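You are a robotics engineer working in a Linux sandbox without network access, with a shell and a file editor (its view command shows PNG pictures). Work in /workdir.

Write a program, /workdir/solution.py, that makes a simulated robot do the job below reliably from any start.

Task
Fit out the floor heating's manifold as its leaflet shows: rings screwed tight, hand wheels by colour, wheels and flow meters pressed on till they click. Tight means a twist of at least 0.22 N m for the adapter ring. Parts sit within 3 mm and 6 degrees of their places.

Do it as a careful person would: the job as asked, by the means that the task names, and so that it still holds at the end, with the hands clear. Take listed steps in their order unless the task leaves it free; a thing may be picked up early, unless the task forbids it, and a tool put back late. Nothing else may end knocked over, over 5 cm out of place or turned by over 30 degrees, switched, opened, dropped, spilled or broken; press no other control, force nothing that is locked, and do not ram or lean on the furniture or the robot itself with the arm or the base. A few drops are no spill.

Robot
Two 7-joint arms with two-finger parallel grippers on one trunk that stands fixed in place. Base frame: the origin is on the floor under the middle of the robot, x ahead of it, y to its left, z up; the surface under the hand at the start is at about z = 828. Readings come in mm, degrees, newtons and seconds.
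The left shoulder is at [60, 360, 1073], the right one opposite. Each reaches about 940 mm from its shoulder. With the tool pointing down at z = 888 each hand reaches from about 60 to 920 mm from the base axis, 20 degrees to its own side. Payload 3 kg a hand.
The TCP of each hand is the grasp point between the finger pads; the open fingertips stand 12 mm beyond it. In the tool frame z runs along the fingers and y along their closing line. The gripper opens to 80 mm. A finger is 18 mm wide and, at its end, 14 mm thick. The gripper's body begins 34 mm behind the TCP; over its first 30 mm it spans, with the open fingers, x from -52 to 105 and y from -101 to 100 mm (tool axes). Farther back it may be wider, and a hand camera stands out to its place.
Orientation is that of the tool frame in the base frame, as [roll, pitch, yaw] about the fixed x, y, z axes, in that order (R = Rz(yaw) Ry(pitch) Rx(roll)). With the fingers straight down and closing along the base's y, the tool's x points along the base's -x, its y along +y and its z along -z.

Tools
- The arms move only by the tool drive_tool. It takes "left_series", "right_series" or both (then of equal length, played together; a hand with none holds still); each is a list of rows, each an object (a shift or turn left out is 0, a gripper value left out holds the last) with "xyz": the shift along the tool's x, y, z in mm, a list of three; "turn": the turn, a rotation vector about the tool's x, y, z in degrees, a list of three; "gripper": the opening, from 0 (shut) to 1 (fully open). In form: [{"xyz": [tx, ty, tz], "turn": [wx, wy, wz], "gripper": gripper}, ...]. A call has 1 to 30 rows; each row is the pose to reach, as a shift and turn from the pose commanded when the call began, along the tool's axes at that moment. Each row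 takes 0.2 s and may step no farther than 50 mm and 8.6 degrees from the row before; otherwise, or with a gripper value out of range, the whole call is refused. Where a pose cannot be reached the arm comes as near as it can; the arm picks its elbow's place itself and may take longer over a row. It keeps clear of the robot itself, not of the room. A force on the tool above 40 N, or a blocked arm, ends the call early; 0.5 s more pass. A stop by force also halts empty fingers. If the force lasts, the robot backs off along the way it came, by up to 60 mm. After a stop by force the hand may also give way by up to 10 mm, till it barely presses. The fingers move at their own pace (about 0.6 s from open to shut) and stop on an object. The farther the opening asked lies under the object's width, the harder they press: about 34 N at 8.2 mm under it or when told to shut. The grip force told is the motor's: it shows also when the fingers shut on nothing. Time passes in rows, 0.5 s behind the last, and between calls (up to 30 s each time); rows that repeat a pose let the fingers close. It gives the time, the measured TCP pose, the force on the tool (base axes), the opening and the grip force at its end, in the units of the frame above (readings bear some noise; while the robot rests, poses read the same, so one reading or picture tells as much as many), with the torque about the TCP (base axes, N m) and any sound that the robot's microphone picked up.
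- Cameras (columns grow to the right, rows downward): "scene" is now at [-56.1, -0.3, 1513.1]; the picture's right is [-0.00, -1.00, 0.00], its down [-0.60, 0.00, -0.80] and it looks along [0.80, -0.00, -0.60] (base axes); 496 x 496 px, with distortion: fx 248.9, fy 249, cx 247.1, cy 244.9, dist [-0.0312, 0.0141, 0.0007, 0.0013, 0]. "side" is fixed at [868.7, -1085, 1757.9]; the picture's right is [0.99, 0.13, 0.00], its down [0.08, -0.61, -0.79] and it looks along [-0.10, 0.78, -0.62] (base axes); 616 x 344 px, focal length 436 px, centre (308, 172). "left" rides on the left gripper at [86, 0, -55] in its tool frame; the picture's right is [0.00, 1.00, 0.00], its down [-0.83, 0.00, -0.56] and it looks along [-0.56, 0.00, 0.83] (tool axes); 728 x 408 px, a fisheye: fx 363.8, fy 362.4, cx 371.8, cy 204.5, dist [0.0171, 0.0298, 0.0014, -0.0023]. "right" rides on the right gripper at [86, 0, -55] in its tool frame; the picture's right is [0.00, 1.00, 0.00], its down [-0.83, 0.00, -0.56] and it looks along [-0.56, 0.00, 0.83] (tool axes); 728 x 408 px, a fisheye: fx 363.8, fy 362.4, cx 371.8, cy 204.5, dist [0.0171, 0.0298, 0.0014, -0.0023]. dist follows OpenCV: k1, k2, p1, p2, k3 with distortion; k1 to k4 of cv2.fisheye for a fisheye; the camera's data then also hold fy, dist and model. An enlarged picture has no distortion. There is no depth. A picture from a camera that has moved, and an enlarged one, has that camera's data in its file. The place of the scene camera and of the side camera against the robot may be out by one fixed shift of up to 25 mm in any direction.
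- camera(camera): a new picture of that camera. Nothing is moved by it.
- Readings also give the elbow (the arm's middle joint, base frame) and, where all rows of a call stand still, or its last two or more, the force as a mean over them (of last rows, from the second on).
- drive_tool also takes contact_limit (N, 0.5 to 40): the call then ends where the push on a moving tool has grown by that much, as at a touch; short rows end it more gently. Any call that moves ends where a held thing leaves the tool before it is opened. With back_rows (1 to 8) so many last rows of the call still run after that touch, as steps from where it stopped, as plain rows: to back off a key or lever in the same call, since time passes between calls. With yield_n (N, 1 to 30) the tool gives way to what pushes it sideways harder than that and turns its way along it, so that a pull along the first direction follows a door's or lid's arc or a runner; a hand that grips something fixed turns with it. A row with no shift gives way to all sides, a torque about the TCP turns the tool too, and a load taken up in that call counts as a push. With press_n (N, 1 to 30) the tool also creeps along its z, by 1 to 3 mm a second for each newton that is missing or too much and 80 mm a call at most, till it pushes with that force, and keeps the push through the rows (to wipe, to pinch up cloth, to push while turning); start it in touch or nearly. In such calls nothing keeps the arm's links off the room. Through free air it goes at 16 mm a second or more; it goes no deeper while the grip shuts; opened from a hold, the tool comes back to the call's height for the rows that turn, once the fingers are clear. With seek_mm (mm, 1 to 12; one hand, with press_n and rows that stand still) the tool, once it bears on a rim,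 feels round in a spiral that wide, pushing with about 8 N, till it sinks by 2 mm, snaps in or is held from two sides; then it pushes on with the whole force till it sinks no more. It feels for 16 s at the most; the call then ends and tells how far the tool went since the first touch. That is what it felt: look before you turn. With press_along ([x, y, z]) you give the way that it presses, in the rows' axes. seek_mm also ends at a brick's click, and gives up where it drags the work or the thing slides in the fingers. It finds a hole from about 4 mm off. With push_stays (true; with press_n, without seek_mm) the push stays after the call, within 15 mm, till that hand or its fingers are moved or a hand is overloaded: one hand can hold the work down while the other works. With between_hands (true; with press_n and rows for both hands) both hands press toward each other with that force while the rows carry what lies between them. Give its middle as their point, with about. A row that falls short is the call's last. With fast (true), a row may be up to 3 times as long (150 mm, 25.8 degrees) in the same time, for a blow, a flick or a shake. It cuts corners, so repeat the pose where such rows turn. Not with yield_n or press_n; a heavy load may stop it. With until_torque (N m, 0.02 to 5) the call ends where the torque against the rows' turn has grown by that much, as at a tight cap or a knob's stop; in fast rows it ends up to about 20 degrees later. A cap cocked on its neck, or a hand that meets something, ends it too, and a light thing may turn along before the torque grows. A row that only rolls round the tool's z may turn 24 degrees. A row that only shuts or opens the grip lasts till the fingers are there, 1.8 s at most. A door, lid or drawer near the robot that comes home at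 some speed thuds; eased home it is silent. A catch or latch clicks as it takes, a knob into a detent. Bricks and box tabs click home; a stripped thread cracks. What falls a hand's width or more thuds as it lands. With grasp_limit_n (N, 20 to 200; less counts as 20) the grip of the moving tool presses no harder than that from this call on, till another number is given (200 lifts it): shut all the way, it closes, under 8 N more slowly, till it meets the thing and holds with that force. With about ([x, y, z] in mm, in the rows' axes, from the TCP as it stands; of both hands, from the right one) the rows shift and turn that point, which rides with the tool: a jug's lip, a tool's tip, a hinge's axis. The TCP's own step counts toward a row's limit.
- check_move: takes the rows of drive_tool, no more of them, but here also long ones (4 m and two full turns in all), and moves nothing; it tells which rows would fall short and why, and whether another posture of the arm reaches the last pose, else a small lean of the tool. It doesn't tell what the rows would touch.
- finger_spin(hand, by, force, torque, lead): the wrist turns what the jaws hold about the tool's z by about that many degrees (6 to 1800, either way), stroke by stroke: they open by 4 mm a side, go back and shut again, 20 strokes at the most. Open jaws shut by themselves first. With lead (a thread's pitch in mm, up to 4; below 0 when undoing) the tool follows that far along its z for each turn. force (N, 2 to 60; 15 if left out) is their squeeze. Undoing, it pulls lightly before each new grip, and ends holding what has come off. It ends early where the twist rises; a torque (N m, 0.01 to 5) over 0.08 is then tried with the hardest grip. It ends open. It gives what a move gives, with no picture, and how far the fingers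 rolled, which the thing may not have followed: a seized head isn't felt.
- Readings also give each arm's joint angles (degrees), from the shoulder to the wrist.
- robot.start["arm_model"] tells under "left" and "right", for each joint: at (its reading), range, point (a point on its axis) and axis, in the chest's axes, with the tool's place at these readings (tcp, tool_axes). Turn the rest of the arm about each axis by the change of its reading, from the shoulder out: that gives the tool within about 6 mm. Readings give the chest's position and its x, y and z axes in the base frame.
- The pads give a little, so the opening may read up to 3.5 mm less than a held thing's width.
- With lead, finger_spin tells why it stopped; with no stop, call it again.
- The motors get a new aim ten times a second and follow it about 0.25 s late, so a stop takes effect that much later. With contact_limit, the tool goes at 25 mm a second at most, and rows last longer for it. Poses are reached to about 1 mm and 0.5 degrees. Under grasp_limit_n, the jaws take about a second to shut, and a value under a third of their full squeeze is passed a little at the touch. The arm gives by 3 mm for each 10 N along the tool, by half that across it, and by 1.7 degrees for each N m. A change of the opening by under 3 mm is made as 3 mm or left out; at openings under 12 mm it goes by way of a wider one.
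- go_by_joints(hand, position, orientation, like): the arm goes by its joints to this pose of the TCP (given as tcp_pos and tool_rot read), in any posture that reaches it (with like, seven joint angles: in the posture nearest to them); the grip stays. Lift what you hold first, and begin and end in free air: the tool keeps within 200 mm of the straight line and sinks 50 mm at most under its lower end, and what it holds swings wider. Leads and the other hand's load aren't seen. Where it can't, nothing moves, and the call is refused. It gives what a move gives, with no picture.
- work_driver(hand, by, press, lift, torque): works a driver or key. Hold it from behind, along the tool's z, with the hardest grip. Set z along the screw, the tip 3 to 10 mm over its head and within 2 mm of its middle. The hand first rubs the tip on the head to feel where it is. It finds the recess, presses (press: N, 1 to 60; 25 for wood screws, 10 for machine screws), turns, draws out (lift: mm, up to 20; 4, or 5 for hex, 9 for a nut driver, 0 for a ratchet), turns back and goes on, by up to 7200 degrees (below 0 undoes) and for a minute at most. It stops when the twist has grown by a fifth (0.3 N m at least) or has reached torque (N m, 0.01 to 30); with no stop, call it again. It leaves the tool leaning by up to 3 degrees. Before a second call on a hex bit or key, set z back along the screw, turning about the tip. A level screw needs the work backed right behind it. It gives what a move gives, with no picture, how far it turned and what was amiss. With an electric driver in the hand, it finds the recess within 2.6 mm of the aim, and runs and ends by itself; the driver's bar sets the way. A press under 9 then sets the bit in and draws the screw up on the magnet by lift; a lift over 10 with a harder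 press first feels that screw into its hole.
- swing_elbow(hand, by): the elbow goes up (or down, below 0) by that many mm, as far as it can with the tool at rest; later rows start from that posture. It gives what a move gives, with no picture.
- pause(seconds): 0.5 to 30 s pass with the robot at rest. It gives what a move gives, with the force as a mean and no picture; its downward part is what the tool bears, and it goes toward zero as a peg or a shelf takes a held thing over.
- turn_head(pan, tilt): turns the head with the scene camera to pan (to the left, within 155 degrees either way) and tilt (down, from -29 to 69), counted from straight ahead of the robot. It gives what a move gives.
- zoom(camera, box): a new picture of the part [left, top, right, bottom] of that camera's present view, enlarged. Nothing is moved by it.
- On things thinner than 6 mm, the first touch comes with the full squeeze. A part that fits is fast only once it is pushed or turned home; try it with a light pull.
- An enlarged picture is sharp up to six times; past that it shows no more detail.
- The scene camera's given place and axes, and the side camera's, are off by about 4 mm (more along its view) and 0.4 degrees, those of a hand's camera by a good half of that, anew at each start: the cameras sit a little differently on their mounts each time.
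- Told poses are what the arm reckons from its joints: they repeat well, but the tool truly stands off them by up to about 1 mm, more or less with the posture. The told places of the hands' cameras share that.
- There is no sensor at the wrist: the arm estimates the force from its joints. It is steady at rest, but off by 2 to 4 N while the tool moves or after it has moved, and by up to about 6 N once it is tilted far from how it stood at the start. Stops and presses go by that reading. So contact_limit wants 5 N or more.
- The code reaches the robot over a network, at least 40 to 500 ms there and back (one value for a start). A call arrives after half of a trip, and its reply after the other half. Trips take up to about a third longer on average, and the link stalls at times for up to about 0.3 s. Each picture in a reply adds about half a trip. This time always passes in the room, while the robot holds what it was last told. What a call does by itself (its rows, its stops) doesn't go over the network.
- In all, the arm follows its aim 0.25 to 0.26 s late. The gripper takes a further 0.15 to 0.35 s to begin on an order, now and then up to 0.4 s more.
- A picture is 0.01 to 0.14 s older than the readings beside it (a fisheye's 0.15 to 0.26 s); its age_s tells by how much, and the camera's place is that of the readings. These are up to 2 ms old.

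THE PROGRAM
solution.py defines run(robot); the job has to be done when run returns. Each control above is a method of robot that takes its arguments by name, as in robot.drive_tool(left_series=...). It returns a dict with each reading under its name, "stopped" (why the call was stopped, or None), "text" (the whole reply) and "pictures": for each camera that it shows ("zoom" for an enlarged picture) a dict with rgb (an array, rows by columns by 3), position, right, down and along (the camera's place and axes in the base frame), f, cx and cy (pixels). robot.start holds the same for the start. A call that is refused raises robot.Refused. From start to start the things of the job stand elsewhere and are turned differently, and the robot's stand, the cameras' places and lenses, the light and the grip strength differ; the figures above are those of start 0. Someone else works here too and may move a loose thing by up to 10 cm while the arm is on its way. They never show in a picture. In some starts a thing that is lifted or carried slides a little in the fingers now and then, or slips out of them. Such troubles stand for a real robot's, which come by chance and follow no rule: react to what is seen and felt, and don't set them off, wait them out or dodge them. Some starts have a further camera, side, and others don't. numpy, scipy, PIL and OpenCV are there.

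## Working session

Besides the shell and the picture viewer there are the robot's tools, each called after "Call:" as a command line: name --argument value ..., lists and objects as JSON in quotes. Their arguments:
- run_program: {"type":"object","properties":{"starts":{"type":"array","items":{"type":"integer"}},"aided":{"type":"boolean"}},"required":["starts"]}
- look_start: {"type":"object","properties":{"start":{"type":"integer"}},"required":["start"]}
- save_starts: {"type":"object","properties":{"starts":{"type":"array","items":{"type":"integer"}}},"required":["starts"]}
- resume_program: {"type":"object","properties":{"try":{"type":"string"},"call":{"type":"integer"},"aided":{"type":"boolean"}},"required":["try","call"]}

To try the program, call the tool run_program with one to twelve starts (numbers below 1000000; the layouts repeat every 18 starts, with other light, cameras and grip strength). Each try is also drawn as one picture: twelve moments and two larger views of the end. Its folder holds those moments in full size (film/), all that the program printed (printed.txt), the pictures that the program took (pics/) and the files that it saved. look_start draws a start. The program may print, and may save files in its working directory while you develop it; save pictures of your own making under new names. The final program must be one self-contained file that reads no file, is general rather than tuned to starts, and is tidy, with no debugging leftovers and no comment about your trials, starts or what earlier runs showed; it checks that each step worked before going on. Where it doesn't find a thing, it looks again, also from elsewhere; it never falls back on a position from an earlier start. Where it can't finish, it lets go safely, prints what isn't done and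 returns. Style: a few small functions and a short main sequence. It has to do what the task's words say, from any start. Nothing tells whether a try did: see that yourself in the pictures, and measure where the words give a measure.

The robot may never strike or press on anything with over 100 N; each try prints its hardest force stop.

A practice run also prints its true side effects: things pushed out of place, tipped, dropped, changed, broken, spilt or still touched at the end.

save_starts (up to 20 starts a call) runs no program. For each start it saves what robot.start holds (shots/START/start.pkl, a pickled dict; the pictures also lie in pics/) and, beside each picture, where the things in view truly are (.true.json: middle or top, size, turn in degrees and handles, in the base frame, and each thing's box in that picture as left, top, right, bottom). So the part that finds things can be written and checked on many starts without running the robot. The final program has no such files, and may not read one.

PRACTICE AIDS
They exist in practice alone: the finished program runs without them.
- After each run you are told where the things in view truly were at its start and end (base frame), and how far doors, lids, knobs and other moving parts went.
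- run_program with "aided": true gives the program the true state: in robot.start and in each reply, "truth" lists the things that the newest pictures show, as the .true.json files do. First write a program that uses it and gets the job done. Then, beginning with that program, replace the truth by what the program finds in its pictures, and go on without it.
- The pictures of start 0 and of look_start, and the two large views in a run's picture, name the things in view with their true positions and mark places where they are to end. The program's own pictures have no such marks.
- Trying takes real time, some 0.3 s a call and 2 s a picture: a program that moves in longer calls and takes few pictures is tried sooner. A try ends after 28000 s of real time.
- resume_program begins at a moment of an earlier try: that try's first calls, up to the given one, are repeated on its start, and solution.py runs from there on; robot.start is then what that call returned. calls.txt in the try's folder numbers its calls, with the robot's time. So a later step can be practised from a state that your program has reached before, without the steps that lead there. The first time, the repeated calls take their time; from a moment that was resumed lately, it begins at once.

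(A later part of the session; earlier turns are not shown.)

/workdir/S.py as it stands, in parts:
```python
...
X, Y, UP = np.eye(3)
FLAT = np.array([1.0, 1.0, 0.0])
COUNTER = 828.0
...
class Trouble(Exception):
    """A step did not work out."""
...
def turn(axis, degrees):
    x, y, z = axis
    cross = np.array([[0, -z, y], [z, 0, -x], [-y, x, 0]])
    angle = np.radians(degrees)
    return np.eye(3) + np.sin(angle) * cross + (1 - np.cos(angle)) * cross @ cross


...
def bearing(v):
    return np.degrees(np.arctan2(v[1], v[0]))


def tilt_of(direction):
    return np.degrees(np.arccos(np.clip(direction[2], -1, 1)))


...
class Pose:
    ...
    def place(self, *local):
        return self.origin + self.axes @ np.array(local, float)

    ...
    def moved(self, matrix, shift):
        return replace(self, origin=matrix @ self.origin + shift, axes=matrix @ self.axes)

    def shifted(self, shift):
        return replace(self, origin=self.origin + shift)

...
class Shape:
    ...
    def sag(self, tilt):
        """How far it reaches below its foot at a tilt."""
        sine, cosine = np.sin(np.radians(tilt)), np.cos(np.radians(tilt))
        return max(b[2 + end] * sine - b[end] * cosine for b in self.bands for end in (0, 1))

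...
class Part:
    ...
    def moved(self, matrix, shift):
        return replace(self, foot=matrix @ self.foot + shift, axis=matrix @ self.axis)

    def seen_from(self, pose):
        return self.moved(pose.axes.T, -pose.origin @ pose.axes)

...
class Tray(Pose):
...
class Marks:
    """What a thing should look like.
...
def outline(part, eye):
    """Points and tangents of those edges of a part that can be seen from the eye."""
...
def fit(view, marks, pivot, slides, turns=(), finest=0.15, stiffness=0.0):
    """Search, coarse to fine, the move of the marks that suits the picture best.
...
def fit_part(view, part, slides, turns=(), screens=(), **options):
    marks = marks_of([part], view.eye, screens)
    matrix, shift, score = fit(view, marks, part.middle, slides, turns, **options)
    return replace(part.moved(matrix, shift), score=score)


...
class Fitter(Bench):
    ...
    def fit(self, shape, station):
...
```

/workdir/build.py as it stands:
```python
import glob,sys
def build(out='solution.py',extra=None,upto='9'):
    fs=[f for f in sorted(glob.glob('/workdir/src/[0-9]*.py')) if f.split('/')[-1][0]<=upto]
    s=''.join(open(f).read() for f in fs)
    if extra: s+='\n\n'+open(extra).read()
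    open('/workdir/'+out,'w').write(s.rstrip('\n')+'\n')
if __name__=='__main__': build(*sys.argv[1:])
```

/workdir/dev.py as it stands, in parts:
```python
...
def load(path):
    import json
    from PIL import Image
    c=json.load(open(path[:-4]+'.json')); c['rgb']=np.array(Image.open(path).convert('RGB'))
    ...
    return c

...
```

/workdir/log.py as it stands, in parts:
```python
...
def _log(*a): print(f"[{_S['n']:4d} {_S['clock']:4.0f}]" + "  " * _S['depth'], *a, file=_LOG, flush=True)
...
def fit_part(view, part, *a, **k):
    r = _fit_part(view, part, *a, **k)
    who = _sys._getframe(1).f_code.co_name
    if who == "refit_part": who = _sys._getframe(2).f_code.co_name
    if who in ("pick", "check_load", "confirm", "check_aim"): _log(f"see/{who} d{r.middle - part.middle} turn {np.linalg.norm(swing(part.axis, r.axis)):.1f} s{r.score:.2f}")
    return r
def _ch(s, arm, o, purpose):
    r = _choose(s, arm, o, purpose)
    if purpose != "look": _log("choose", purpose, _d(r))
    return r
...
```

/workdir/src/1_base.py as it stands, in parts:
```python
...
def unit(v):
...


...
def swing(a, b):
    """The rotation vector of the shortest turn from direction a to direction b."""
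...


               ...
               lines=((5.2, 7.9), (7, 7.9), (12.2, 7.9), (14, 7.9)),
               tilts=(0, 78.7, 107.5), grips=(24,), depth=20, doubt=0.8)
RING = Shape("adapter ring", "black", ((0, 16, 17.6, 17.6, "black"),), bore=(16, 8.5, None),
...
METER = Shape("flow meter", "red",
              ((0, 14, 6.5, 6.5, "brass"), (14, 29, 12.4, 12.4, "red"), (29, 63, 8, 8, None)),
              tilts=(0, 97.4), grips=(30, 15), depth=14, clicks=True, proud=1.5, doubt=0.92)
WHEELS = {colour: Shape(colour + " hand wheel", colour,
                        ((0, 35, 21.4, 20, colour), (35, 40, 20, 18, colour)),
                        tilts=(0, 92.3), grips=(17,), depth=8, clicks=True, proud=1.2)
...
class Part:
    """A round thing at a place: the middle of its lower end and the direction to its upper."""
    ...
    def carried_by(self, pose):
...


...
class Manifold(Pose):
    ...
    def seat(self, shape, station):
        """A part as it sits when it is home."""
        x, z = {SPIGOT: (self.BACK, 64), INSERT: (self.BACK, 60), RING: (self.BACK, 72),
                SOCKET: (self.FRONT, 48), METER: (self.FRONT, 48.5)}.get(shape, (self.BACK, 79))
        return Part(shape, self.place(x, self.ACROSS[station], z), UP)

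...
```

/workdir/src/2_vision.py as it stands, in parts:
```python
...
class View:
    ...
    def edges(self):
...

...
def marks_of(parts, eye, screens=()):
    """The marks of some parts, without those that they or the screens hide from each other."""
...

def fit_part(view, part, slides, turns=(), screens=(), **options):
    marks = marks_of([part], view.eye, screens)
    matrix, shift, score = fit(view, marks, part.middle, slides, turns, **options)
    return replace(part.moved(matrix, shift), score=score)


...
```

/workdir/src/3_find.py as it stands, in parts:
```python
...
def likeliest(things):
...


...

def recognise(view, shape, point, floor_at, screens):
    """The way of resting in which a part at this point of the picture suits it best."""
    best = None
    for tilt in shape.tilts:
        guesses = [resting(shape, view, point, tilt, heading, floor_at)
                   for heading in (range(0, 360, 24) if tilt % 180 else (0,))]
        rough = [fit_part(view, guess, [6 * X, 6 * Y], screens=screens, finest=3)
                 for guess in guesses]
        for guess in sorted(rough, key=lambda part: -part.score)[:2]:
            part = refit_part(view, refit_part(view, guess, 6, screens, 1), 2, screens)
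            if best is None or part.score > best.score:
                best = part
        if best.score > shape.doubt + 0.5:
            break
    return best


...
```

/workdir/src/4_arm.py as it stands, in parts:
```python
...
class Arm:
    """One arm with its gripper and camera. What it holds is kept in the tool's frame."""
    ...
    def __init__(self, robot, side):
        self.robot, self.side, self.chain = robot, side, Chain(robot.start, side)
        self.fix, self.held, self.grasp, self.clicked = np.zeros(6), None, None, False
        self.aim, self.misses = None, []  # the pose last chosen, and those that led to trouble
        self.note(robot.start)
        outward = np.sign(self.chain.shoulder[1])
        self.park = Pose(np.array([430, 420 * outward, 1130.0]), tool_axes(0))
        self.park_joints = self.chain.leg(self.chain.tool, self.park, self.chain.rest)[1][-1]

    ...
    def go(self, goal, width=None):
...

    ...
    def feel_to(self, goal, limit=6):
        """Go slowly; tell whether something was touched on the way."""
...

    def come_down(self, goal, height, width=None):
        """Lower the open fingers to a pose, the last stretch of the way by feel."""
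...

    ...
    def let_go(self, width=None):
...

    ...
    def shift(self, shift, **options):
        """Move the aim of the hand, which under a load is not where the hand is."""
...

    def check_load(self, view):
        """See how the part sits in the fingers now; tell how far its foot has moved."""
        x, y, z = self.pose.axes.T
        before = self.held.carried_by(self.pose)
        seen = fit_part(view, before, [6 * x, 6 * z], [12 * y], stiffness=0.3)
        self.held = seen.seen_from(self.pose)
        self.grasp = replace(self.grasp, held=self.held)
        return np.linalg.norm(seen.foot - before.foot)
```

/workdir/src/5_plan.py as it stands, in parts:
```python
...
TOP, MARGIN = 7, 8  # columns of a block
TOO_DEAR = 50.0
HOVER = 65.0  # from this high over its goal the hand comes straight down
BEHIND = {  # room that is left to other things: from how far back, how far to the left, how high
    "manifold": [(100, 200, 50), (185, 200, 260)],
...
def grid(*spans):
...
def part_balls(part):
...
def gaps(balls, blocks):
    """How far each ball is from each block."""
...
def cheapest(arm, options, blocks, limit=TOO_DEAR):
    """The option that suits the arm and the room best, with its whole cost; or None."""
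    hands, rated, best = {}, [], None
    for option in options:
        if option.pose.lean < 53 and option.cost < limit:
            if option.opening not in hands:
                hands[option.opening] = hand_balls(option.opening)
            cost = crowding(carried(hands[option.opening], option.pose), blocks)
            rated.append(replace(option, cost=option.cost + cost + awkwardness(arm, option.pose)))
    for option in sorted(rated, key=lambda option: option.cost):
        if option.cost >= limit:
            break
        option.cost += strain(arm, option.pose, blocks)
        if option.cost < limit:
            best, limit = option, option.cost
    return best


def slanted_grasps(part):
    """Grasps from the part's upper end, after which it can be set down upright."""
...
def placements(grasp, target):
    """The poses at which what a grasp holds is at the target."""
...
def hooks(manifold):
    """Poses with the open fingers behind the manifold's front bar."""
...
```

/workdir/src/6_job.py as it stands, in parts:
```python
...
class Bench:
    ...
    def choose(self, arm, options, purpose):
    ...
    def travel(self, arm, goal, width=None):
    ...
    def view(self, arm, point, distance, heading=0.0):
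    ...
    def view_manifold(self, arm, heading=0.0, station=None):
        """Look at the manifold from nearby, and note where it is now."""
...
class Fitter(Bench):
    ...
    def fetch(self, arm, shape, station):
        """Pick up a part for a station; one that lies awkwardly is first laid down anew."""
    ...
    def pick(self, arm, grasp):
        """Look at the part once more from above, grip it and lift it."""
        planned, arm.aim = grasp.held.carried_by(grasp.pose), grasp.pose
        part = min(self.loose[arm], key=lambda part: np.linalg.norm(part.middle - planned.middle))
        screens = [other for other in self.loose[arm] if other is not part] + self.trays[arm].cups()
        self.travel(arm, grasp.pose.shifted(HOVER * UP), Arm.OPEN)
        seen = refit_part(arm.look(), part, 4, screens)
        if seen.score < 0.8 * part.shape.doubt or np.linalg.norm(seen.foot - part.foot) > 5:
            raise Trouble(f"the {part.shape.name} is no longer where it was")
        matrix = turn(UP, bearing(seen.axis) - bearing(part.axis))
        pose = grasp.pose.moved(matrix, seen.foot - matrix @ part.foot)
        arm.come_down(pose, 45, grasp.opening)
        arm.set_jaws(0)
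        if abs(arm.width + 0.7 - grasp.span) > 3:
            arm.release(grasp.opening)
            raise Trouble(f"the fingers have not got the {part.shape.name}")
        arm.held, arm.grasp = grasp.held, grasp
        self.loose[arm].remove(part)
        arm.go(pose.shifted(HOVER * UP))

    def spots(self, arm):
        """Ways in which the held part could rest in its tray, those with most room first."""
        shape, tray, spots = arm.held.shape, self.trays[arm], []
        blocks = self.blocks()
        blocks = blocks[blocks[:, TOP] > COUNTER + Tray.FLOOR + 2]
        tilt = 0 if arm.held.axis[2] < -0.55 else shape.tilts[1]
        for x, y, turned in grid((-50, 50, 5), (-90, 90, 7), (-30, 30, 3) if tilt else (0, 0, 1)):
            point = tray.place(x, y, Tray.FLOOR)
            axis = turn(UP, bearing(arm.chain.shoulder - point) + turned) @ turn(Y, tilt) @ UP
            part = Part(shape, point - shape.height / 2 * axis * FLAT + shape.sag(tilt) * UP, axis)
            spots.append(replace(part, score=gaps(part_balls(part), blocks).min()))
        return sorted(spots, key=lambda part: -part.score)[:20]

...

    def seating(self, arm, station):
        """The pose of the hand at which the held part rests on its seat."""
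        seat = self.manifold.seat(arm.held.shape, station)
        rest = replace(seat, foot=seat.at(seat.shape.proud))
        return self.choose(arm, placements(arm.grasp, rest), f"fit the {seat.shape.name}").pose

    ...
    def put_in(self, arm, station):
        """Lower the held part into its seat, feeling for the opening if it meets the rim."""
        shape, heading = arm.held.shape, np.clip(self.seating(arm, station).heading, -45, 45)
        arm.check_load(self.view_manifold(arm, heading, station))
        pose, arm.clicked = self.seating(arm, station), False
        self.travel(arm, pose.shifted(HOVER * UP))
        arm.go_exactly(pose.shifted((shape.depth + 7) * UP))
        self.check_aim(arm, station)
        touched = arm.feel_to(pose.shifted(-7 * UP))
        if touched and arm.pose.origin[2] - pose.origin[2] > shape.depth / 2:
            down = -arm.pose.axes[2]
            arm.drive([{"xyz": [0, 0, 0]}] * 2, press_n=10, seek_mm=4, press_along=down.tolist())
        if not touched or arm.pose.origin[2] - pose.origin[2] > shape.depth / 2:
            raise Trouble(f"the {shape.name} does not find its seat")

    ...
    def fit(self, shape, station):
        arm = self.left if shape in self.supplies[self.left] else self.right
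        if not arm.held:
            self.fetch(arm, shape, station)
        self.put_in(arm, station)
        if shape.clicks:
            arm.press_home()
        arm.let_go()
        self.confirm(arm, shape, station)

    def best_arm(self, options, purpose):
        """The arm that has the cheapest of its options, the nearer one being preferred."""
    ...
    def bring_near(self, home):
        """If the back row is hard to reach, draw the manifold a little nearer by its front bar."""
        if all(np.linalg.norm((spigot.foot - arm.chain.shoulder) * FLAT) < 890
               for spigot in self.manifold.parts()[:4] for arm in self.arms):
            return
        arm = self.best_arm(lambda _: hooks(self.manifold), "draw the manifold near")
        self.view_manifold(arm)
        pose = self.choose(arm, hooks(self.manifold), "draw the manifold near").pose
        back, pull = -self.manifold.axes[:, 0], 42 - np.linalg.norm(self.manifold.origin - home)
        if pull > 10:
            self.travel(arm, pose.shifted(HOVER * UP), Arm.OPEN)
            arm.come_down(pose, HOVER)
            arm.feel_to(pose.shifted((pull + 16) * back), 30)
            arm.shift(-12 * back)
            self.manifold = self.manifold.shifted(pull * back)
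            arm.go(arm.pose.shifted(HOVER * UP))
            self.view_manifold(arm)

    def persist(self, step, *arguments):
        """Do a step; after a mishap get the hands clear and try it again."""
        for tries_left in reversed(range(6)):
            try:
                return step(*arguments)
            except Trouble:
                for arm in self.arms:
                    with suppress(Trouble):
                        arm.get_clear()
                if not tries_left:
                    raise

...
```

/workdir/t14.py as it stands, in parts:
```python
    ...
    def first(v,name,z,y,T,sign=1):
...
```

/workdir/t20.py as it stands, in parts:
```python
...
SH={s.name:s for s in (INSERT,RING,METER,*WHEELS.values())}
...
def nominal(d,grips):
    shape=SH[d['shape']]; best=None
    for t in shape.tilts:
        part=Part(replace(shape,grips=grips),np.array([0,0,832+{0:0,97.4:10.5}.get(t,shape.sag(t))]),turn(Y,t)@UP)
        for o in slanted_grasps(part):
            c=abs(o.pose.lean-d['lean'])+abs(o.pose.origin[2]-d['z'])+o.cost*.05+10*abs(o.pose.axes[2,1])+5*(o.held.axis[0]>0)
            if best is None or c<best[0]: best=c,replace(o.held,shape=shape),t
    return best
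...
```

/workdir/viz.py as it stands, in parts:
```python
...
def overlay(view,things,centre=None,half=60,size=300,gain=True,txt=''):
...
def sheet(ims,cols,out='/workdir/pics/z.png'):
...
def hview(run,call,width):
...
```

```bash
cd /workdir && sed -i 's/{0:0,97.4:10.5}.get(t,shape.sag(t))/shape.sag(t)/' t20.py && python3 t20.py | grep meter | awk '{print $1,$3,$4,$(NF-3),$(NF-1),$NF}' | sort | uniq -c
python3 - <<'EOF'
def sub(p,*pairs):
    s=open(p).read()
    for a,b in pairs:
        assert a in s,(p,a)
        s=s.replace(a,b)
    open(p,'w').write(s)
sub('/workdir/src/1_base.py',
('''              ((0, 14, 6.5, 6.5, "brass"), (14, 29, 12.4, 12.4, "red"), (29, 63, 8, 8, None)),
              tilts=(0, 97.4), grips=(30, 15), depth=14''','''              ((0, 15, 6.3, 6.3, "brass"), (15, 29, 12.1, 12.1, "red"), (29, 62.5, 7.9, 7.9, None)),
              lines=((5.9, 6.4), (7.1, 6.4)),
              tilts=(0, 97.4), grips=(32, 16), depth=14'''),
('grips=(24,)','grips=(26,)'),
('METER: (self.FRONT, 48.5)','METER: (self.FRONT, 49)'))
EOF
cat > t21.py <<'EOF'
from t20 import *
import sys
D=pickle.load(open('held.pkl','rb'))
def coords(v,h,n,b):
    p=n.carried_by(h); ray=unit(p.middle-v.eye); y=h.axes[:,1]; ac=np.cross(y,ray)
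    d=b.middle-p.middle
    return d@ray,d@ac,swing(p.axis,b.axis)@y,d@y
for name in sys.argv[1:]:
    rows=[]
    for d in D:
        if name not in d['shape'] or (d['run']=='025_start20' and d['call']>80): continue
        v,h=hview(d['run'],d['call'],d['w']); n=Part(SH[d['shape']],d['foot'],d['axis']); p=n.carried_by(h); x,y,z=h.axes.T
        ray=unit(p.middle-v.eye); ac=np.cross(y,ray)
        s0=fit_part(v,p,[2*ac,1*y]).score
        b=fit_part(v,p,[8*ray,4*ac],[10*y]); b=fit_part(v,b,[3*ray,1*ac,1*y],[4*y])
        r=(*coords(v,h,n,b),s0,b.score); rows.append(r)
        print(d['run'],d['call'],d['lean'],np.round(r,2))
    print(name,'median',np.median(rows,0),'sd',np.std(rows,0))
EOF
python3 t21.py meter insert ring wheel
```

```text
      6 022_start7 flow meter 0 0.0 0
      2 022_start7 flow meter 52 0.4 97.4
      3 025_start22 flow meter 46 0.5 97.4
      6 025_start22 flow meter 52 0.5 97.4
025_start22 552 46 [ 1.2  -0.06 -1.15  0.4   1.35  1.35]
025_start22 557 46 [ 1.5   0.09 -0.33  0.12  1.4   1.44]
025_start22 607 52 [ 2.51 -0.53 -1.86  0.23  1.22  1.31]
025_start22 612 52 [ 2.64 -0.2   1.04  0.23  1.27  1.34]
025_start22 663 52 [ 1.6  -0.42 -1.28  0.58  1.41  1.56]
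025_start22 667 52 [ 0.84 -0.25 -0.55  0.84  1.37  1.4 ]
025_start22 670 52 [ 1.34 -0.41 -1.29  0.62  1.44  1.56]
025_start22 675 52 [ 1.16 -0.27 -1.09  0.77  1.45  1.51]
025_start22 724 46 [ 1.5   0.34 -0.02  0.46  1.39  1.41]
022_start7 536 0 [ 9.96  2.26 12.07  0.22  0.91  0.97]
022_start7 541 0 [ 0.06  0.58 -0.95 -0.03  1.08  1.16]
022_start7 570 0 [ 4.57  1.22 11.61  0.12  1.28  1.34]
022_start7 573 0 [ 2.11  0.41  1.35 -0.13  1.08  1.14]
022_start7 600 0 [ 1.31  0.04  0.84 -0.09  1.17  1.17]
022_start7 605 0 [ 4.07  1.24 12.12  0.03  1.08  1.05]
022_start7 674 52 [ 1.69 -0.07 -1.04 -0.03  1.33  1.37]
022_start7 679 52 [ 1.08 -0.22 -2.06 -0.    1.49  1.49]
meter median [ 1.5  -0.06 -0.55  0.22  1.33  1.35] sd [2.2  0.72 4.87 0.3  0.16 0.17]
025_start22 39 12 [-0.01  0.27  1.26  0.38  1.12  1.17]
025_start22 44 12 [-0.63  0.19  1.13  0.44  0.82  0.86]
025_start22 65 12 [-0.01  0.59  1.91  0.22  1.15  1.22]
025_start22 68 12 [-1.18  0.49  1.    0.11  0.81  0.85]
025_start22 89 12 [-0.01  0.69  2.01  0.09  1.13  1.18]
025_start22 93 12 [-0.4   0.66  2.   -0.15  0.75  0.77]
025_start22 112 12 [10.52  1.5   7.    0.23  1.11  1.13]
025_start22 117 12 [-0.11  0.    1.73  0.44  0.76  0.83]
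022_start7 36 12 [-0.01  0.55  1.97  0.09  1.12  1.17]
022_start7 41 12 [-0.01  0.53  2.    0.13  0.87  0.9 ]
022_start7 63 12 [0.69 1.09 1.82 0.43 1.13 1.18]
022_start7 68 12 [-0.39  0.93  2.13  0.35  0.89  0.94]
022_start7 90 12 [0.12 0.97 2.1  0.06 1.07 1.12]
022_start7 95 12 [-0.4   0.93  2.   -0.18  0.91  0.97]
022_start7 118 12 [ 1.24 -0.1   1.44  0.08  1.12  1.14]
022_start7 121 12 [ 0.78 -0.13  1.37  0.05  0.92  0.94]
022_start2 117 36 [-0.1   1.61  2.87  0.41  1.34  1.41]
022_start2 122 36 [0.35 1.54 2.39 0.36 1.05 1.14]
022_start2 151 24 [0.97 1.06 1.11 0.69 1.11 1.18]
022_start2 156 24 [2.34 1.3  3.26 0.62 0.75 0.76]
022_start2 178 12 [10.9   3.19  8.03  0.66  0.76  0.66]
022_start2 182 12 [-0.63  1.51  1.31  0.61  0.86  0.92]
022_start2 185 12 [12.36  3.36  8.18  0.77  0.68  0.6 ]
022_start2 190 12 [-0.55  1.5   1.23  0.61  0.9   0.95]
022_start2 253 34 [-1.32  2.33  1.09  0.23  1.19  1.21]
022_start2 257 34 [-4.9   1.3  -4.59  0.08  0.54  0.62]
025_start20 61 36 [0.21 1.41 0.38 0.12 1.37 1.39]
025_start20 66 36 [0.46 1.42 0.37 0.03 1.05 1.04]
insert median [-0.01  1.01  1.87  0.23  0.98  1.01] sd [3.72 0.84 2.36 0.25 0.2  0.21]
025_start22 136 0 [-1.08 -0.24  2.55  0.42  1.47  1.6 ]
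025_start22 140 0 [-0.48 -0.23  2.43  0.19  1.44  1.56]
025_start22 162 0 [-0.52  0.41  2.37  0.29  1.38  1.53]
025_start22 167 0 [-0.33  0.32  2.12  0.22  1.4   1.53]
025_start22 186 0 [1.11 2.83 2.7  0.3  1.19 1.46]
025_start22 191 0 [1.58 2.87 2.58 0.23 1.3  1.58]
025_start22 209 12 [-0.8   0.24  1.53  0.38  1.47  1.62]
025_start22 214 12 [-0.52  0.71  1.2   0.26  1.49  1.53]
022_start7 140 0 [0.13 0.21 2.49 0.19 1.54 1.65]
022_start7 144 0 [0.23 0.25 2.49 0.19 1.55 1.61]
022_start7 166 0 [ 0.87 -0.15  2.54  0.3   1.3   1.48]
022_start7 171 0 [ 0.75 -0.13  2.66  0.15  1.38  1.56]
022_start7 193 0 [1.64 2.74 2.77 0.08 1.26 1.55]
022_start7 198 0 [1.52 2.76 2.76 0.2  1.32 1.66]
022_start7 218 0 [0.98 0.05 2.42 0.37 1.24 1.46]
022_start7 223 0 [0.28 0.16 2.81 0.18 1.41 1.56]
022_start2 291 36 [-0.91  0.99  0.87  0.5   1.85  1.89]
022_start2 296 36 [-0.99  0.92  0.68  0.62  1.56  1.57]
022_start2 317 24 [-0.03  0.16  0.87  0.53  1.65  1.68]
022_start2 320 24 [0.48 0.18 0.71 0.64 1.6  1.65]
022_start2 340 12 [0.54 0.76 1.16 0.52 1.58 1.75]
022_start2 345 12 [0.61 0.75 1.16 0.48 1.55 1.68]
022_start2 367 12 [-0.2   0.88  1.45  0.47  1.6   1.71]
022_start2 370 12 [-0.41  0.88  1.35  0.42  1.72  1.8 ]
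022_start2 373 12 [-0.02  0.83  1.29  0.47  1.56  1.68]
022_start2 376 12 [-0.23  0.85  1.46  0.44  1.68  1.76]
ring median [0.06 0.56 2.25 0.33 1.48 1.61] sd [0.79 0.94 0.74 0.15 0.16 0.1 ]
025_start22 402 24 [-1.19  0.02  0.86  0.45  1.32  1.46]
025_start22 406 24 [-1.41  0.15  0.96  0.51  1.34  1.54]
025_start22 433 12 [-0.74  0.8   1.87  0.07  1.12  1.29]
025_start22 438 12 [-1.43  0.62  1.23  0.04  0.91  1.11]
025_start22 464 0 [-1.44  1.07  0.89  0.13  1.42  1.52]
025_start22 469 0 [-1.95  1.17  1.16  0.29  1.37  1.54]
025_start22 497 0 [-0.77 -0.05  1.25  0.19  1.51  1.63]
025_start22 502 0 [-0.72  0.13  1.42  0.22  1.49  1.64]
022_start7 400 0 [-0.32  0.07  1.2   0.09  1.47  1.6 ]
022_start7 403 0 [-0.5   0.09  1.29  0.06  1.52  1.65]
022_start7 429 12 [-2.32  1.31  1.78  0.09  1.24  1.5 ]
022_start7 434 12 [-2.2   1.85  9.49  0.25  1.41  1.41]
022_start7 437 12 [-2.02  1.62  8.76 -0.03  1.25  1.35]
022_start7 442 12 [-2.26  1.96  2.26 -0.12  1.29  1.37]
022_start7 471 12 [-1.2   0.05  0.71 -0.03  1.43  1.5 ]
022_start7 475 12 [-1.35  0.1   0.79  0.    1.46  1.59]
022_start7 503 12 [-0.61  1.42  1.24  0.06  1.59  1.69]
022_start7 508 12 [-0.84  1.42  1.11  0.13  1.55  1.67]
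wheel median [-1.28  0.71  1.24  0.09  1.42  1.53] sd [0.62 0.69 2.51 0.16 0.16 0.15]
```

```bash
cd /workdir && cat > ed.py <<'EOF'
def sub(p,*pairs):
    p='/workdir/'+p; s=open(p).read()
    for a,b in pairs:
        assert s.count(a)==1,(p,s.count(a),a)
        s=s.replace(a,b)
    open(p,'w').write(s)
def between(p,a,b,new):
    p='/workdir/'+p; s=open(p).read(); i=s.index(a); j=s.index(b,i) if b else len(s)
    open(p,'w').write(s[:i]+new+s[j:])
EOF
python3 - <<'EOF'
from ed import *
between('src/4_arm.py','    def check_load(self, view):',None,'''    def check_load(self, view):
        """See how the part sits in the fingers now; tell how far its foot has moved."""
        before = self.held.carried_by(self.pose)
        seen = refit_held(view, before, self.pose.axes[:, 1])
        self.held = seen.seen_from(self.pose)
        self.grasp = replace(self.grasp, held=self.held)
        return np.linalg.norm(seen.foot - before.foot)
''')
f='src/3_find.py' if 'def recognise' in open('/workdir/src/3_find.py').read() else 'src/2_vision.py'
sub(f,('def recognise(view','''def refit_held(view, part, closing):
    """A part between the jaws. It is taken to have slid far only if that suits much better."""
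    ray = unit(part.middle - view.eye)
    across = np.cross(closing, ray)
    near = fit_part(view, part, [2.5 * ray, 6 * across], [10 * closing], stiffness=0.3)
    if near.score > part.shape.doubt + 0.15:
        return near
    far = likeliest(fit_part(view, replace(part, foot=part.foot + a * ray + b * across),
                             [4 * ray, 3 * across], [15 * closing], finest=0.4)
                    for a in (-10, 0, 10) for b in (-8, -4, 0, 4, 8))
    return far if far.score > near.score + 0.25 else near


def recognise(view'''))
sub('src/5_plan.py',('option.pose.lean < 53','option.pose.lean < 60'))
between('src/6_job.py','    def spots(self, arm):','    def seating(self','''    def spots(self, arm, tilt):
        """Places in its tray where the held part could rest, those with most room first."""
        shape, tray, spots = arm.held.shape, self.trays[arm], []
        blocks = self.blocks()
        blocks = blocks[blocks[:, TOP] > COUNTER + Tray.FLOOR + 2]
        for x, y, turned in grid((-50, 50, 5), (-90, 90, 7), (-30, 30, 3) if tilt else (0, 0, 1)):
            point = tray.place(x, y, Tray.FLOOR)
            axis = turn(UP, bearing(arm.chain.shoulder - point) + turned) @ turn(Y, tilt) @ UP
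            part = Part(shape, point - shape.height / 2 * axis * FLAT + shape.sag(tilt) * UP, axis)
            spots.append(replace(part, score=gaps(part_balls(part), blocks).min()))
        return sorted(spots, key=lambda part: -part.score)[:20]

    def lay_down(self, arm):
        """Put the held part into its tray where it is easy to take again."""
        arm.check_load(self.view(arm, self.trays[arm].origin, self.NEAR + 30))
        blocks, options = self.blocks(), []
        for tilt in arm.held.shape.tilts[:2]:
            if abs(tilt_of(-arm.held.axis) - tilt) < STEEPEST:
                for spot in self.spots(arm, tilt):
                    later = cheapest(arm, slanted_grasps(spot), blocks)
                    dear = later.cost if later else TOO_DEAR / 2
                    options += [replace(way, cost=dear) for way in placements(arm.grasp, spot)]
        pose = self.choose(arm, options, f"lay the {arm.held.shape.name} down").pose
        self.travel(arm, pose.shifted(HOVER * UP))
        arm.go(pose.shifted(15 * UP))
        arm.feel_to(pose.shifted(-2 * UP), 5)
        arm.let_go()

''')
sub('src/5_plan.py',('option.pose.lean < 60','option.pose.lean < STEEPEST'),
('TOO_DEAR = 50.0\n','TOO_DEAR = 50.0\nSTEEPEST = 60.0  # lean of a hand\n'))
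sub('src/6_job.py',
('''        arm.check_load(self.view_manifold(arm, heading, station))
        pose,''','''        if arm.check_load(self.view_manifold(arm, heading, station)) > 7:
            arm.attempts_left = 0
            raise Trouble(f"the {shape.name} sits badly in the fingers")
        pose,'''),
('''        if not arm.held:
            self.fetch(arm, shape, station)
        self.put_in''','''        if arm.held and not arm.attempts_left:
            self.lay_down(arm)
        if not arm.held:
            self.fetch(arm, shape, station)
        arm.attempts_left -= 1
        self.put_in'''),
('''        arm.held, arm.grasp = grasp.held, grasp
''','''        arm.held, arm.grasp, arm.attempts_left = grasp.held, grasp, 2
'''),
('reversed(range(6))','reversed(range(9))'))
sub('src/4_arm.py',('''        self.aim, self.misses = None''','''        self.attempts_left = 0  # before the held part is better laid down and taken anew
        self.aim, self.misses = None'''))
between('src/6_job.py','        arm = self.best_arm(lambda _: hooks','    def persist','''        arm = self.best_arm(lambda _: hooks(self.manifold), "draw the manifold near")
        for tries_left in (2, 1, 0):
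            self.view_manifold(arm)
            back, pull = -self.manifold.axes[:, 0], 42 - np.linalg.norm(self.manifold.origin - home)
            if pull < 8 or not tries_left:
                return
            pose = self.choose(arm, hooks(self.manifold), "draw the manifold near").pose
            self.travel(arm, pose.shifted(HOVER * UP), Arm.OPEN)
            arm.come_down(pose, HOVER)
            arm.feel_to(pose.shifted((pull + 15) * back + 10 * UP), 30)
            arm.shift(-12 * back)
            self.manifold = self.manifold.shifted(max(pose.origin[0] - arm.pose.origin[0], 0) * back)
            arm.go(arm.pose.shifted(HOVER * UP))

''')
EOF
cat > t22.py <<'EOF'
from t20 import *
D=pickle.load(open('held.pkl','rb')); R={}
for d in D:
    v,h=hview(d['run'],d['call'],d['w']); n=Part(SH[d['shape']],d['foot'],d['axis']); p=n.carried_by(h)
    t=time.time(); b=refit_held(v,p,h.axes[:,1]); t=time.time()-t
    up=p.axis; e=b.foot-p.foot; lat=e@np.cross(h.axes[:,1],up)
    R.setdefault(d['shape'].split()[-1],[]).append((lat,e@up,swing(p.axis,b.axis)@h.axes[:,1],t))
    if np.linalg.norm(e)>2.5: print(d['run'],d['call'],d['shape'],round(lat,1),round(e@up,1),round(b.score,2))
for k,r in R.items(): print(k,np.median(r,0),np.percentile(np.abs(r),80,axis=0))
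EOF
python3 t22.py
```

```text
025_start22 186 adapter ring -1.9 -2.4 1.39
025_start22 191 adapter ring -1.6 -2.5 1.52
022_start7 193 adapter ring -1.6 -2.4 1.51
022_start7 198 adapter ring -1.5 -2.5 1.59
022_start2 257 valve insert -13.9 10.6 0.8
025_start20 88 valve insert 7.9 -0.0 0.91
025_start20 93 valve insert 8.0 -0.0 0.9
025_start20 96 valve insert 7.5 0.3 1.08
025_start20 101 valve insert 8.2 -0.1 0.81
025_start20 106 valve insert 13.0 0.4 0.85
025_start20 116 valve insert -6.2 -9.3 0.73
025_start20 121 valve insert -1.0 -2.7 0.21
025_start20 126 valve insert 17.6 3.5 0.53
insert [-0.57 -0.58  1.28  0.28] [5.22 1.38 2.79 0.29]
ring [-0.4  -0.42  1.93  0.05] [0.58 0.88 2.67 0.06]
wheel [-0.89 -0.19  1.12  0.06] [1.44 1.08 2.14 0.06]
meter [ 0.53  0.15 -0.21  0.06] [0.83 0.5  0.96 0.06]
```

```bash
cd /workdir && python3 - <<'EOF'
from t20 import *
D=pickle.load(open('held.pkl','rb')); ims=[]
for d in D:
    if (d['run'],d['call']) in (('022_start2',253),('022_start2',257),('025_start22',186),('025_start22',162)):
        v,h=hview(d['run'],d['call'],d['w']); n=Part(SH[d['shape']],d['foot'],d['axis']); p=n.carried_by(h); b=refit_held(v,p,h.axes[:,1])
        ims+= [overlay(v,[p],p.middle,36,350,txt=f"{d['call']} nominal"),overlay(v,[b],p.middle,36,350,txt=f'best {b.score:.2f}')]
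sheet(ims,4)
EOF
```

```text
(no output)
```

View /workdir/pics/z.png

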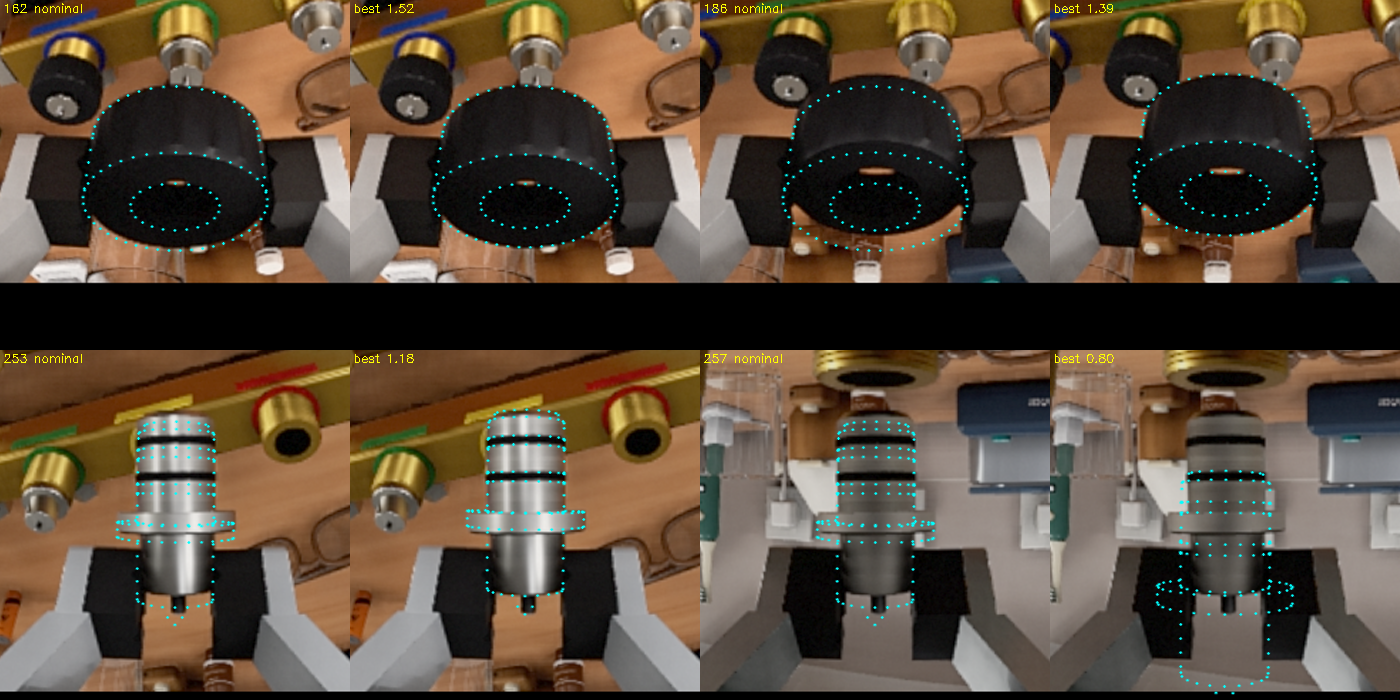

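```bash
cd /workdir && cat > t22.py <<'EOF'
from t20 import *
D=pickle.load(open('held.pkl','rb')); R={}
def fe(view,part,slides,turns,**o):
    m,s,sc=fit(view,Marks(outline(part,view.eye),{}),part.middle,slides,turns,**o)
    return replace(part.moved(m,s),score=sc)
for d in D:
    v,h=hview(d['run'],d['call'],d['w']); n=Part(SH[d['shape']],d['foot'],d['axis']); part=p=n.carried_by(h); y=h.axes[:,1]
    ray=unit(p.middle-v.eye); across=np.cross(y,ray)
    t=time.time()
    b=fe(v,p,[2.5*ray,4*across],[8*y],stiffness=0.15)
    fars=[fe(v,replace(part, foot=part.foot + a * ray + c * across),[4 * ray, 2.5 * across], [15 * y], finest=0.3) for a in (-10,0,10) for c in (-8,-4,0,4,8)]
    t=time.time()-t
    far=likeliest(fars); false=[f.score for f in fars if np.linalg.norm(f.foot-far.foot)>5]
    up=p.axis; e=b.foot-p.foot; lat=e@np.cross(y,up)
    R.setdefault(d['shape'].split()[-1],[]).append((lat,e@up,swing(p.axis,b.axis)@y,b.score,far.score-b.score,t))
    if np.linalg.norm(e)>2.5 or far.score-b.score>0.05 or b.score<.45: print(d['run'],d['call'],d['shape'],round(lat,1),round(e@up,1),round(b.score,2),'far',round(far.score,2),(far.foot-p.foot)@np.cross(y,up)//1,(far.foot-p.foot)@up//1,'2nd',round(max(false),2))
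for k,r in R.items(): print(k,np.median(r,0),np.percentile(np.abs(r),80,axis=0))
EOF
python3 t22.py
```

```text
025_start22 186 adapter ring -1.9 -2.4 0.68 far 0.69 -2.0 -3.0 2nd 0.44
025_start22 191 adapter ring -1.3 -2.7 0.75 far 0.75 -1.0 -4.0 2nd 0.5
022_start7 193 adapter ring -1.5 -2.5 0.77 far 0.78 -1.0 -4.0 2nd 0.48
022_start7 198 adapter ring -1.3 -2.8 0.82 far 0.83 -1.0 -4.0 2nd 0.47
022_start7 429 yellow hand wheel -2.5 -0.5 0.6 far 0.62 -4.0 -1.0 2nd 0.42
022_start7 536 flow meter 0.3 -0.4 0.44 far 0.48 1.0 -8.0 2nd 0.47
022_start7 573 flow meter 0.1 -0.2 0.45 far 0.57 -1.0 -9.0 2nd 0.51
022_start7 605 flow meter -0.1 -0.1 0.47 far 0.57 0.0 -10.0 2nd 0.52
022_start2 178 valve insert -1.0 -1.4 0.45 far 0.45 -1.0 -2.0 2nd 0.32
025_start20 88 valve insert 0.8 4.2 0.46 far 0.67 7.0 0.0 2nd 0.43
025_start20 93 valve insert 0.4 0.6 0.25 far 0.75 7.0 -1.0 2nd 0.45
025_start20 96 valve insert 0.9 4.2 0.47 far 0.67 7.0 0.0 2nd 0.51
025_start20 101 valve insert 1.4 4.0 0.41 far 0.7 7.0 -1.0 2nd 0.4
025_start20 106 valve insert 1.2 1.6 0.24 far 0.63 11.0 1.0 2nd 0.38
025_start20 111 valve insert -0.7 -0.1 0.17 far 0.67 11.0 1.0 2nd 0.34
025_start20 116 valve insert 0.6 1.6 0.18 far 0.59 14.0 2.0 2nd 0.49
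025_start20 121 valve insert -1.0 -2.7 0.25 far 0.55 15.0 2.0 2nd 0.45
025_start20 126 valve insert 1.6 2.0 0.17 far 0.55 17.0 3.0 2nd 0.43
insert [-0.57 -0.51  1.26  0.56  0.01  0.17] [1.12 1.63 1.8  0.66 0.21 0.17]
ring [-0.43 -0.46  1.92  0.77  0.    0.12] [0.67 0.89 2.67 0.8  0.01 0.12]
wheel [-1.14 -0.01  1.07  0.67  0.    0.14] [1.66 0.99 1.96 0.72 0.02 0.15]
meter [ 0.72  0.11 -0.26  0.52  0.02  0.14] [0.98 0.44 0.75 0.55 0.03 0.15]
```

```bash
cd /workdir && python3 - <<'EOF'
from ed import *
f='src/3_find.py' if 'def recognise' in open('/workdir/src/3_find.py').read() else 'src/2_vision.py'
between(f,'def refit_held','def recognise','''def refit_held(view, part, closing):
    """A part between the jaws, by its edges. It has slid far only if that suits much better."""
    ray = unit(part.middle - view.eye)
    across = np.cross(closing, ray)
    near = fit_part(view, part, [2.5 * ray, 4 * across], [7 * closing], plain=True, stiffness=0.15)
    far = likeliest(fit_part(view, replace(part, foot=part.foot + a * ray + b * across),
                             [4 * ray, 2.5 * across], [15 * closing], plain=True, finest=0.3)
                    for a in (-10, 0, 10) for b in (-8, -4, 0, 4, 8))
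    return far if far.score > near.score + 0.16 else near


''')
sub('src/2_vision.py',('''def fit_part(view, part, slides, turns=(), screens=(), **options):
    marks = marks_of([part], view.eye, screens)
''','''def fit_part(view, part, slides, turns=(), screens=(), plain=False, **options):
    marks = Marks(outline(part, view.eye), {}) if plain else marks_of([part], view.eye, screens)
'''))
sub('src/1_base.py',('((0, 35, 21.4, 20, colour), (35, 40, 20, 18, colour))','((0, 35, 21.6, 20.2, colour), (35, 40, 20.2, 18.2, colour))'))
sub('log.py',('''    if who in ("pick", "check_load",''','''    if who in ("pick",'''),
('def _ch(s, arm','''_refit_held = refit_held
def refit_held(view, part, y):
    r = _refit_held(view, part, y)
    _log(f"see/held d{r.middle - part.middle} foot{r.foot - part.foot} turn {swing(part.axis, r.axis) @ y:.1f} s{r.score:.2f}")
    return r
def _ch(s, arm'''))
EOF
python3 build.py solution.py log.py; python3 -c "import solution" ; rm -f log.txt
```

```text
(no output)
```

Call:
run_program --starts '[32,26]'

```text
start 32: the program ran to its end; ended at 481 s after 264 calls; force stops 3, the hardest at 40 N; side effects: none; picture: runs/028_start32/film.png
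truly, at the start (base frame, mm): heating manifold middle [808.0, -67.0, 868.0], turned -91.0 degrees; valve insert middle [851.0, 338.0, 852.0], turned 84.0 degrees; valve insert middle [785.0, 166.0, 852.0], turned -33.0 degrees; valve insert middle [683.0, 200.0, 852.0], turned 70.0 degrees; valve insert middle [858.0, 132.0, 852.0], turned 54.0 degrees; adapter ring middle [710.0, 358.0, 840.0], turned -56.0 degrees; red hand wheel middle [715.0, -303.0, 852.0], turned -86.0 degrees; flow meter middle [825.0, -411.0, 844.0], turned 139.0 degrees; adapter ring middle [728.0, 285.0, 840.0], turned -91.0 degrees; yellow hand wheel middle [813.0, -360.0, 852.0], turned -175.0 degrees; flow meter middle [827.0, -499.0, 844.0], turned 143.0 degrees; adapter ring middle [770.0, 232.0, 840.0], turned 9.0 degrees; green hand wheel middle [720.0, -376.0, 852.0], turned -86.0 degrees; flow meter middle [714.0, -453.0, 844.0], turned 109.0 degrees; adapter ring middle [726.0, 157.0, 840.0], turned -91.0 degrees; blue hand wheel middle [787.0, -298.0, 852.0], turned 158.0 degrees
truly, at the end (base frame, mm): heating manifold middle [768.0, -68.0, 868.0], turned -92.0 degrees; valve insert middle [809.0, -100.0, 908.0], turned 58.0 degrees; valve insert middle [812.0, -38.0, 908.0], turned -40.0 degrees; valve insert middle [807.0, -162.0, 908.0], turned 85.0 degrees; valve insert middle [777.0, 309.0, 844.0], turned 103.0 degrees; adapter ring middle [710.0, 359.0, 840.0], turned -56.0 degrees; red hand wheel middle [715.0, -303.0, 852.0], turned -86.0 degrees; flow meter middle [825.0, -411.0, 844.0], turned 139.0 degrees; adapter ring middle [729.0, 285.0, 840.0], turned -91.0 degrees; yellow hand wheel middle [813.0, -360.0, 852.0], turned -175.0 degrees; flow meter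 middle [827.0, -499.0, 844.0], turned 143.0 degrees; adapter ring middle [771.0, 233.0, 840.0], turned 10.0 degrees; green hand wheel middle [720.0, -376.0, 852.0], turned -86.0 degrees; flow meter middle [714.0, -453.0, 844.0], turned 109.0 degrees; adapter ring middle [727.0, 157.0, 840.0], turned -91.0 degrees; blue hand wheel middle [787.0, -298.0, 852.0], turned 158.0 degrees
TROUBLE 129 confirm the valve insert is not seen in its place
TROUBLE 144 put_in the left hand did not get there: stopped in row 2 (left hand): the force on the tool passed its limit at 40 N (the readings are from after the stop); 
TROUBLE 149 put_in the left hand did not get there: stopped in row 2 (left hand): the force on the tool passed its limit at 40 N (the readings are from after the stop); 
TROUBLE 171 pick the fingers have not got the valve insert
TROUBLE 190 put_in the left hand did not get there: None
TROUBLE 191 get_clear the left hand did not get there: None
TROUBLE 195 put_in the left hand did not get there: None
TROUBLE 196 get_clear the left hand did not get there: None
TROUBLE 221 put_in the left hand did not get there: stopped in row 2 (left hand): the force on the tool passed its limit at 40 N (the readings are from after the stop); 
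TROUBLE 228 put_in the left hand did not get there: None
TROUBLE 229 get_clear the left hand did not get there: None
TROUBLE 253 put_in the left hand did not get there: None
TROUBLE 254 get_clear the left hand did not get there: None
Stopped, because the left hand did not get there: None. Not done: valve insert at station 2, valve insert at station 1, adapter ring at station 4, adapter ring at station 3, adapter ring at station 2, adapter ring at station 1, tightening at station 1, tightening at station 2, tightening at station 3, tightening at station 4, red hand wheel at station 1, yellow hand wheel at station 2, green hand wheel at station 3, blue hand wheel at station 4, flow meter at station 1, flow meter at station 2, flow meter at station 3, flow meter at station 4.
real 611 cpu 42 sim 481.2

start 26: the program ran to its end; ended at 356 s after 189 calls; force stops 0; side effects: none; picture: runs/028_start26/film.png
truly, at the start (base frame, mm): heating manifold middle [805.0, 80.0, 868.0], turned -91.0 degrees; valve insert middle [844.0, 519.0, 852.0], turned -68.0 degrees; valve insert middle [841.0, 457.0, 852.0], turned -146.0 degrees; valve insert middle [758.0, 494.0, 852.0], turned 166.0 degrees; valve insert middle [834.0, 320.0, 852.0], turned 155.0 degrees; adapter ring middle [711.0, 497.0, 840.0], turned -90.0 degrees; red hand wheel middle [699.0, -154.0, 852.0], turned -5.0 degrees; flow meter middle [813.0, -294.0, 863.0], turned -92.0 degrees; adapter ring middle [710.0, 433.0, 840.0], turned -90.0 degrees; yellow hand wheel middle [819.0, -229.0, 852.0], turned -92.0 degrees; flow meter middle [830.0, -350.0, 844.0], turned -161.0 degrees; adapter ring middle [710.0, 369.0, 840.0], turned -90.0 degrees; green hand wheel middle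 [745.0, -231.0, 852.0], turned -44.0 degrees; flow meter middle [685.0, -252.0, 844.0], turned 44.0 degrees; adapter ring middle [710.0, 305.0, 840.0], turned -90.0 degrees; blue hand wheel middle [782.0, -146.0, 852.0], turned -74.0 degrees
truly, at the end (base frame, mm): heating manifold middle [764.0, 82.0, 868.0], turned -90.0 degrees; valve insert middle [831.0, 500.0, 844.0], turned -25.0 degrees; valve insert middle [807.0, 51.0, 908.0], turned -166.0 degrees; valve insert middle [806.0, 113.0, 908.0], turned 96.0 degrees; valve insert middle [807.0, -12.0, 908.0], turned 136.0 degrees; adapter ring middle [710.0, 498.0, 840.0], turned -90.0 degrees; red hand wheel middle [699.0, -154.0, 852.0], turned -5.0 degrees; flow meter middle [813.0, -294.0, 863.0], turned -92.0 degrees; adapter ring middle [710.0, 434.0, 840.0], turned -90.0 degrees; yellow hand wheel middle [819.0, -229.0, 852.0], turned -92.0 degrees; flow meter middle [830.0, -350.0, 844.0], turned -161.0 degrees; adapter ring middle [710.0, 370.0, 840.0], turned -90.0 degrees; green hand wheel middle [745.0, -231.0, 852.0], turned -44.0 degrees; flow meter middle [685.0, -252.0, 844.0], turned 44.0 degrees; adapter ring middle [710.0, 306.0, 840.0], turned -90.0 degrees; blue hand wheel middle [782.0, -146.0, 852.0], turned -74.0 degrees
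TROUBLE 132 pick the valve insert is no longer where it was
TROUBLE 137 pick the valve insert is no longer where it was
TROUBLE 144 fetch no valve insert can be taken hold of
TROUBLE 148 pick the valve insert is no longer where it was
TROUBLE 154 pick the valve insert is no longer where it was
TROUBLE 161 pick the valve insert is no longer where it was
TROUBLE 176 pick the fingers have not got the valve insert
TROUBLE 183 fetch no valve insert can be taken hold of
TROUBLE 187 pick the valve insert is no longer where it was
Stopped, because the valve insert is no longer where it was. Not done: valve insert at station 1, adapter ring at station 4, adapter ring at station 3, adapter ring at station 2, adapter ring at station 1, tightening at station 1, tightening at station 2, tightening at station 3, tightening at station 4, red hand wheel at station 1, yellow hand wheel at station 2, green hand wheel at station 3, blue hand wheel at station 4, flow meter at station 1, flow meter at station 2, flow meter at station 3, flow meter at station 4.
real 387 cpu 29 sim 355.8
```

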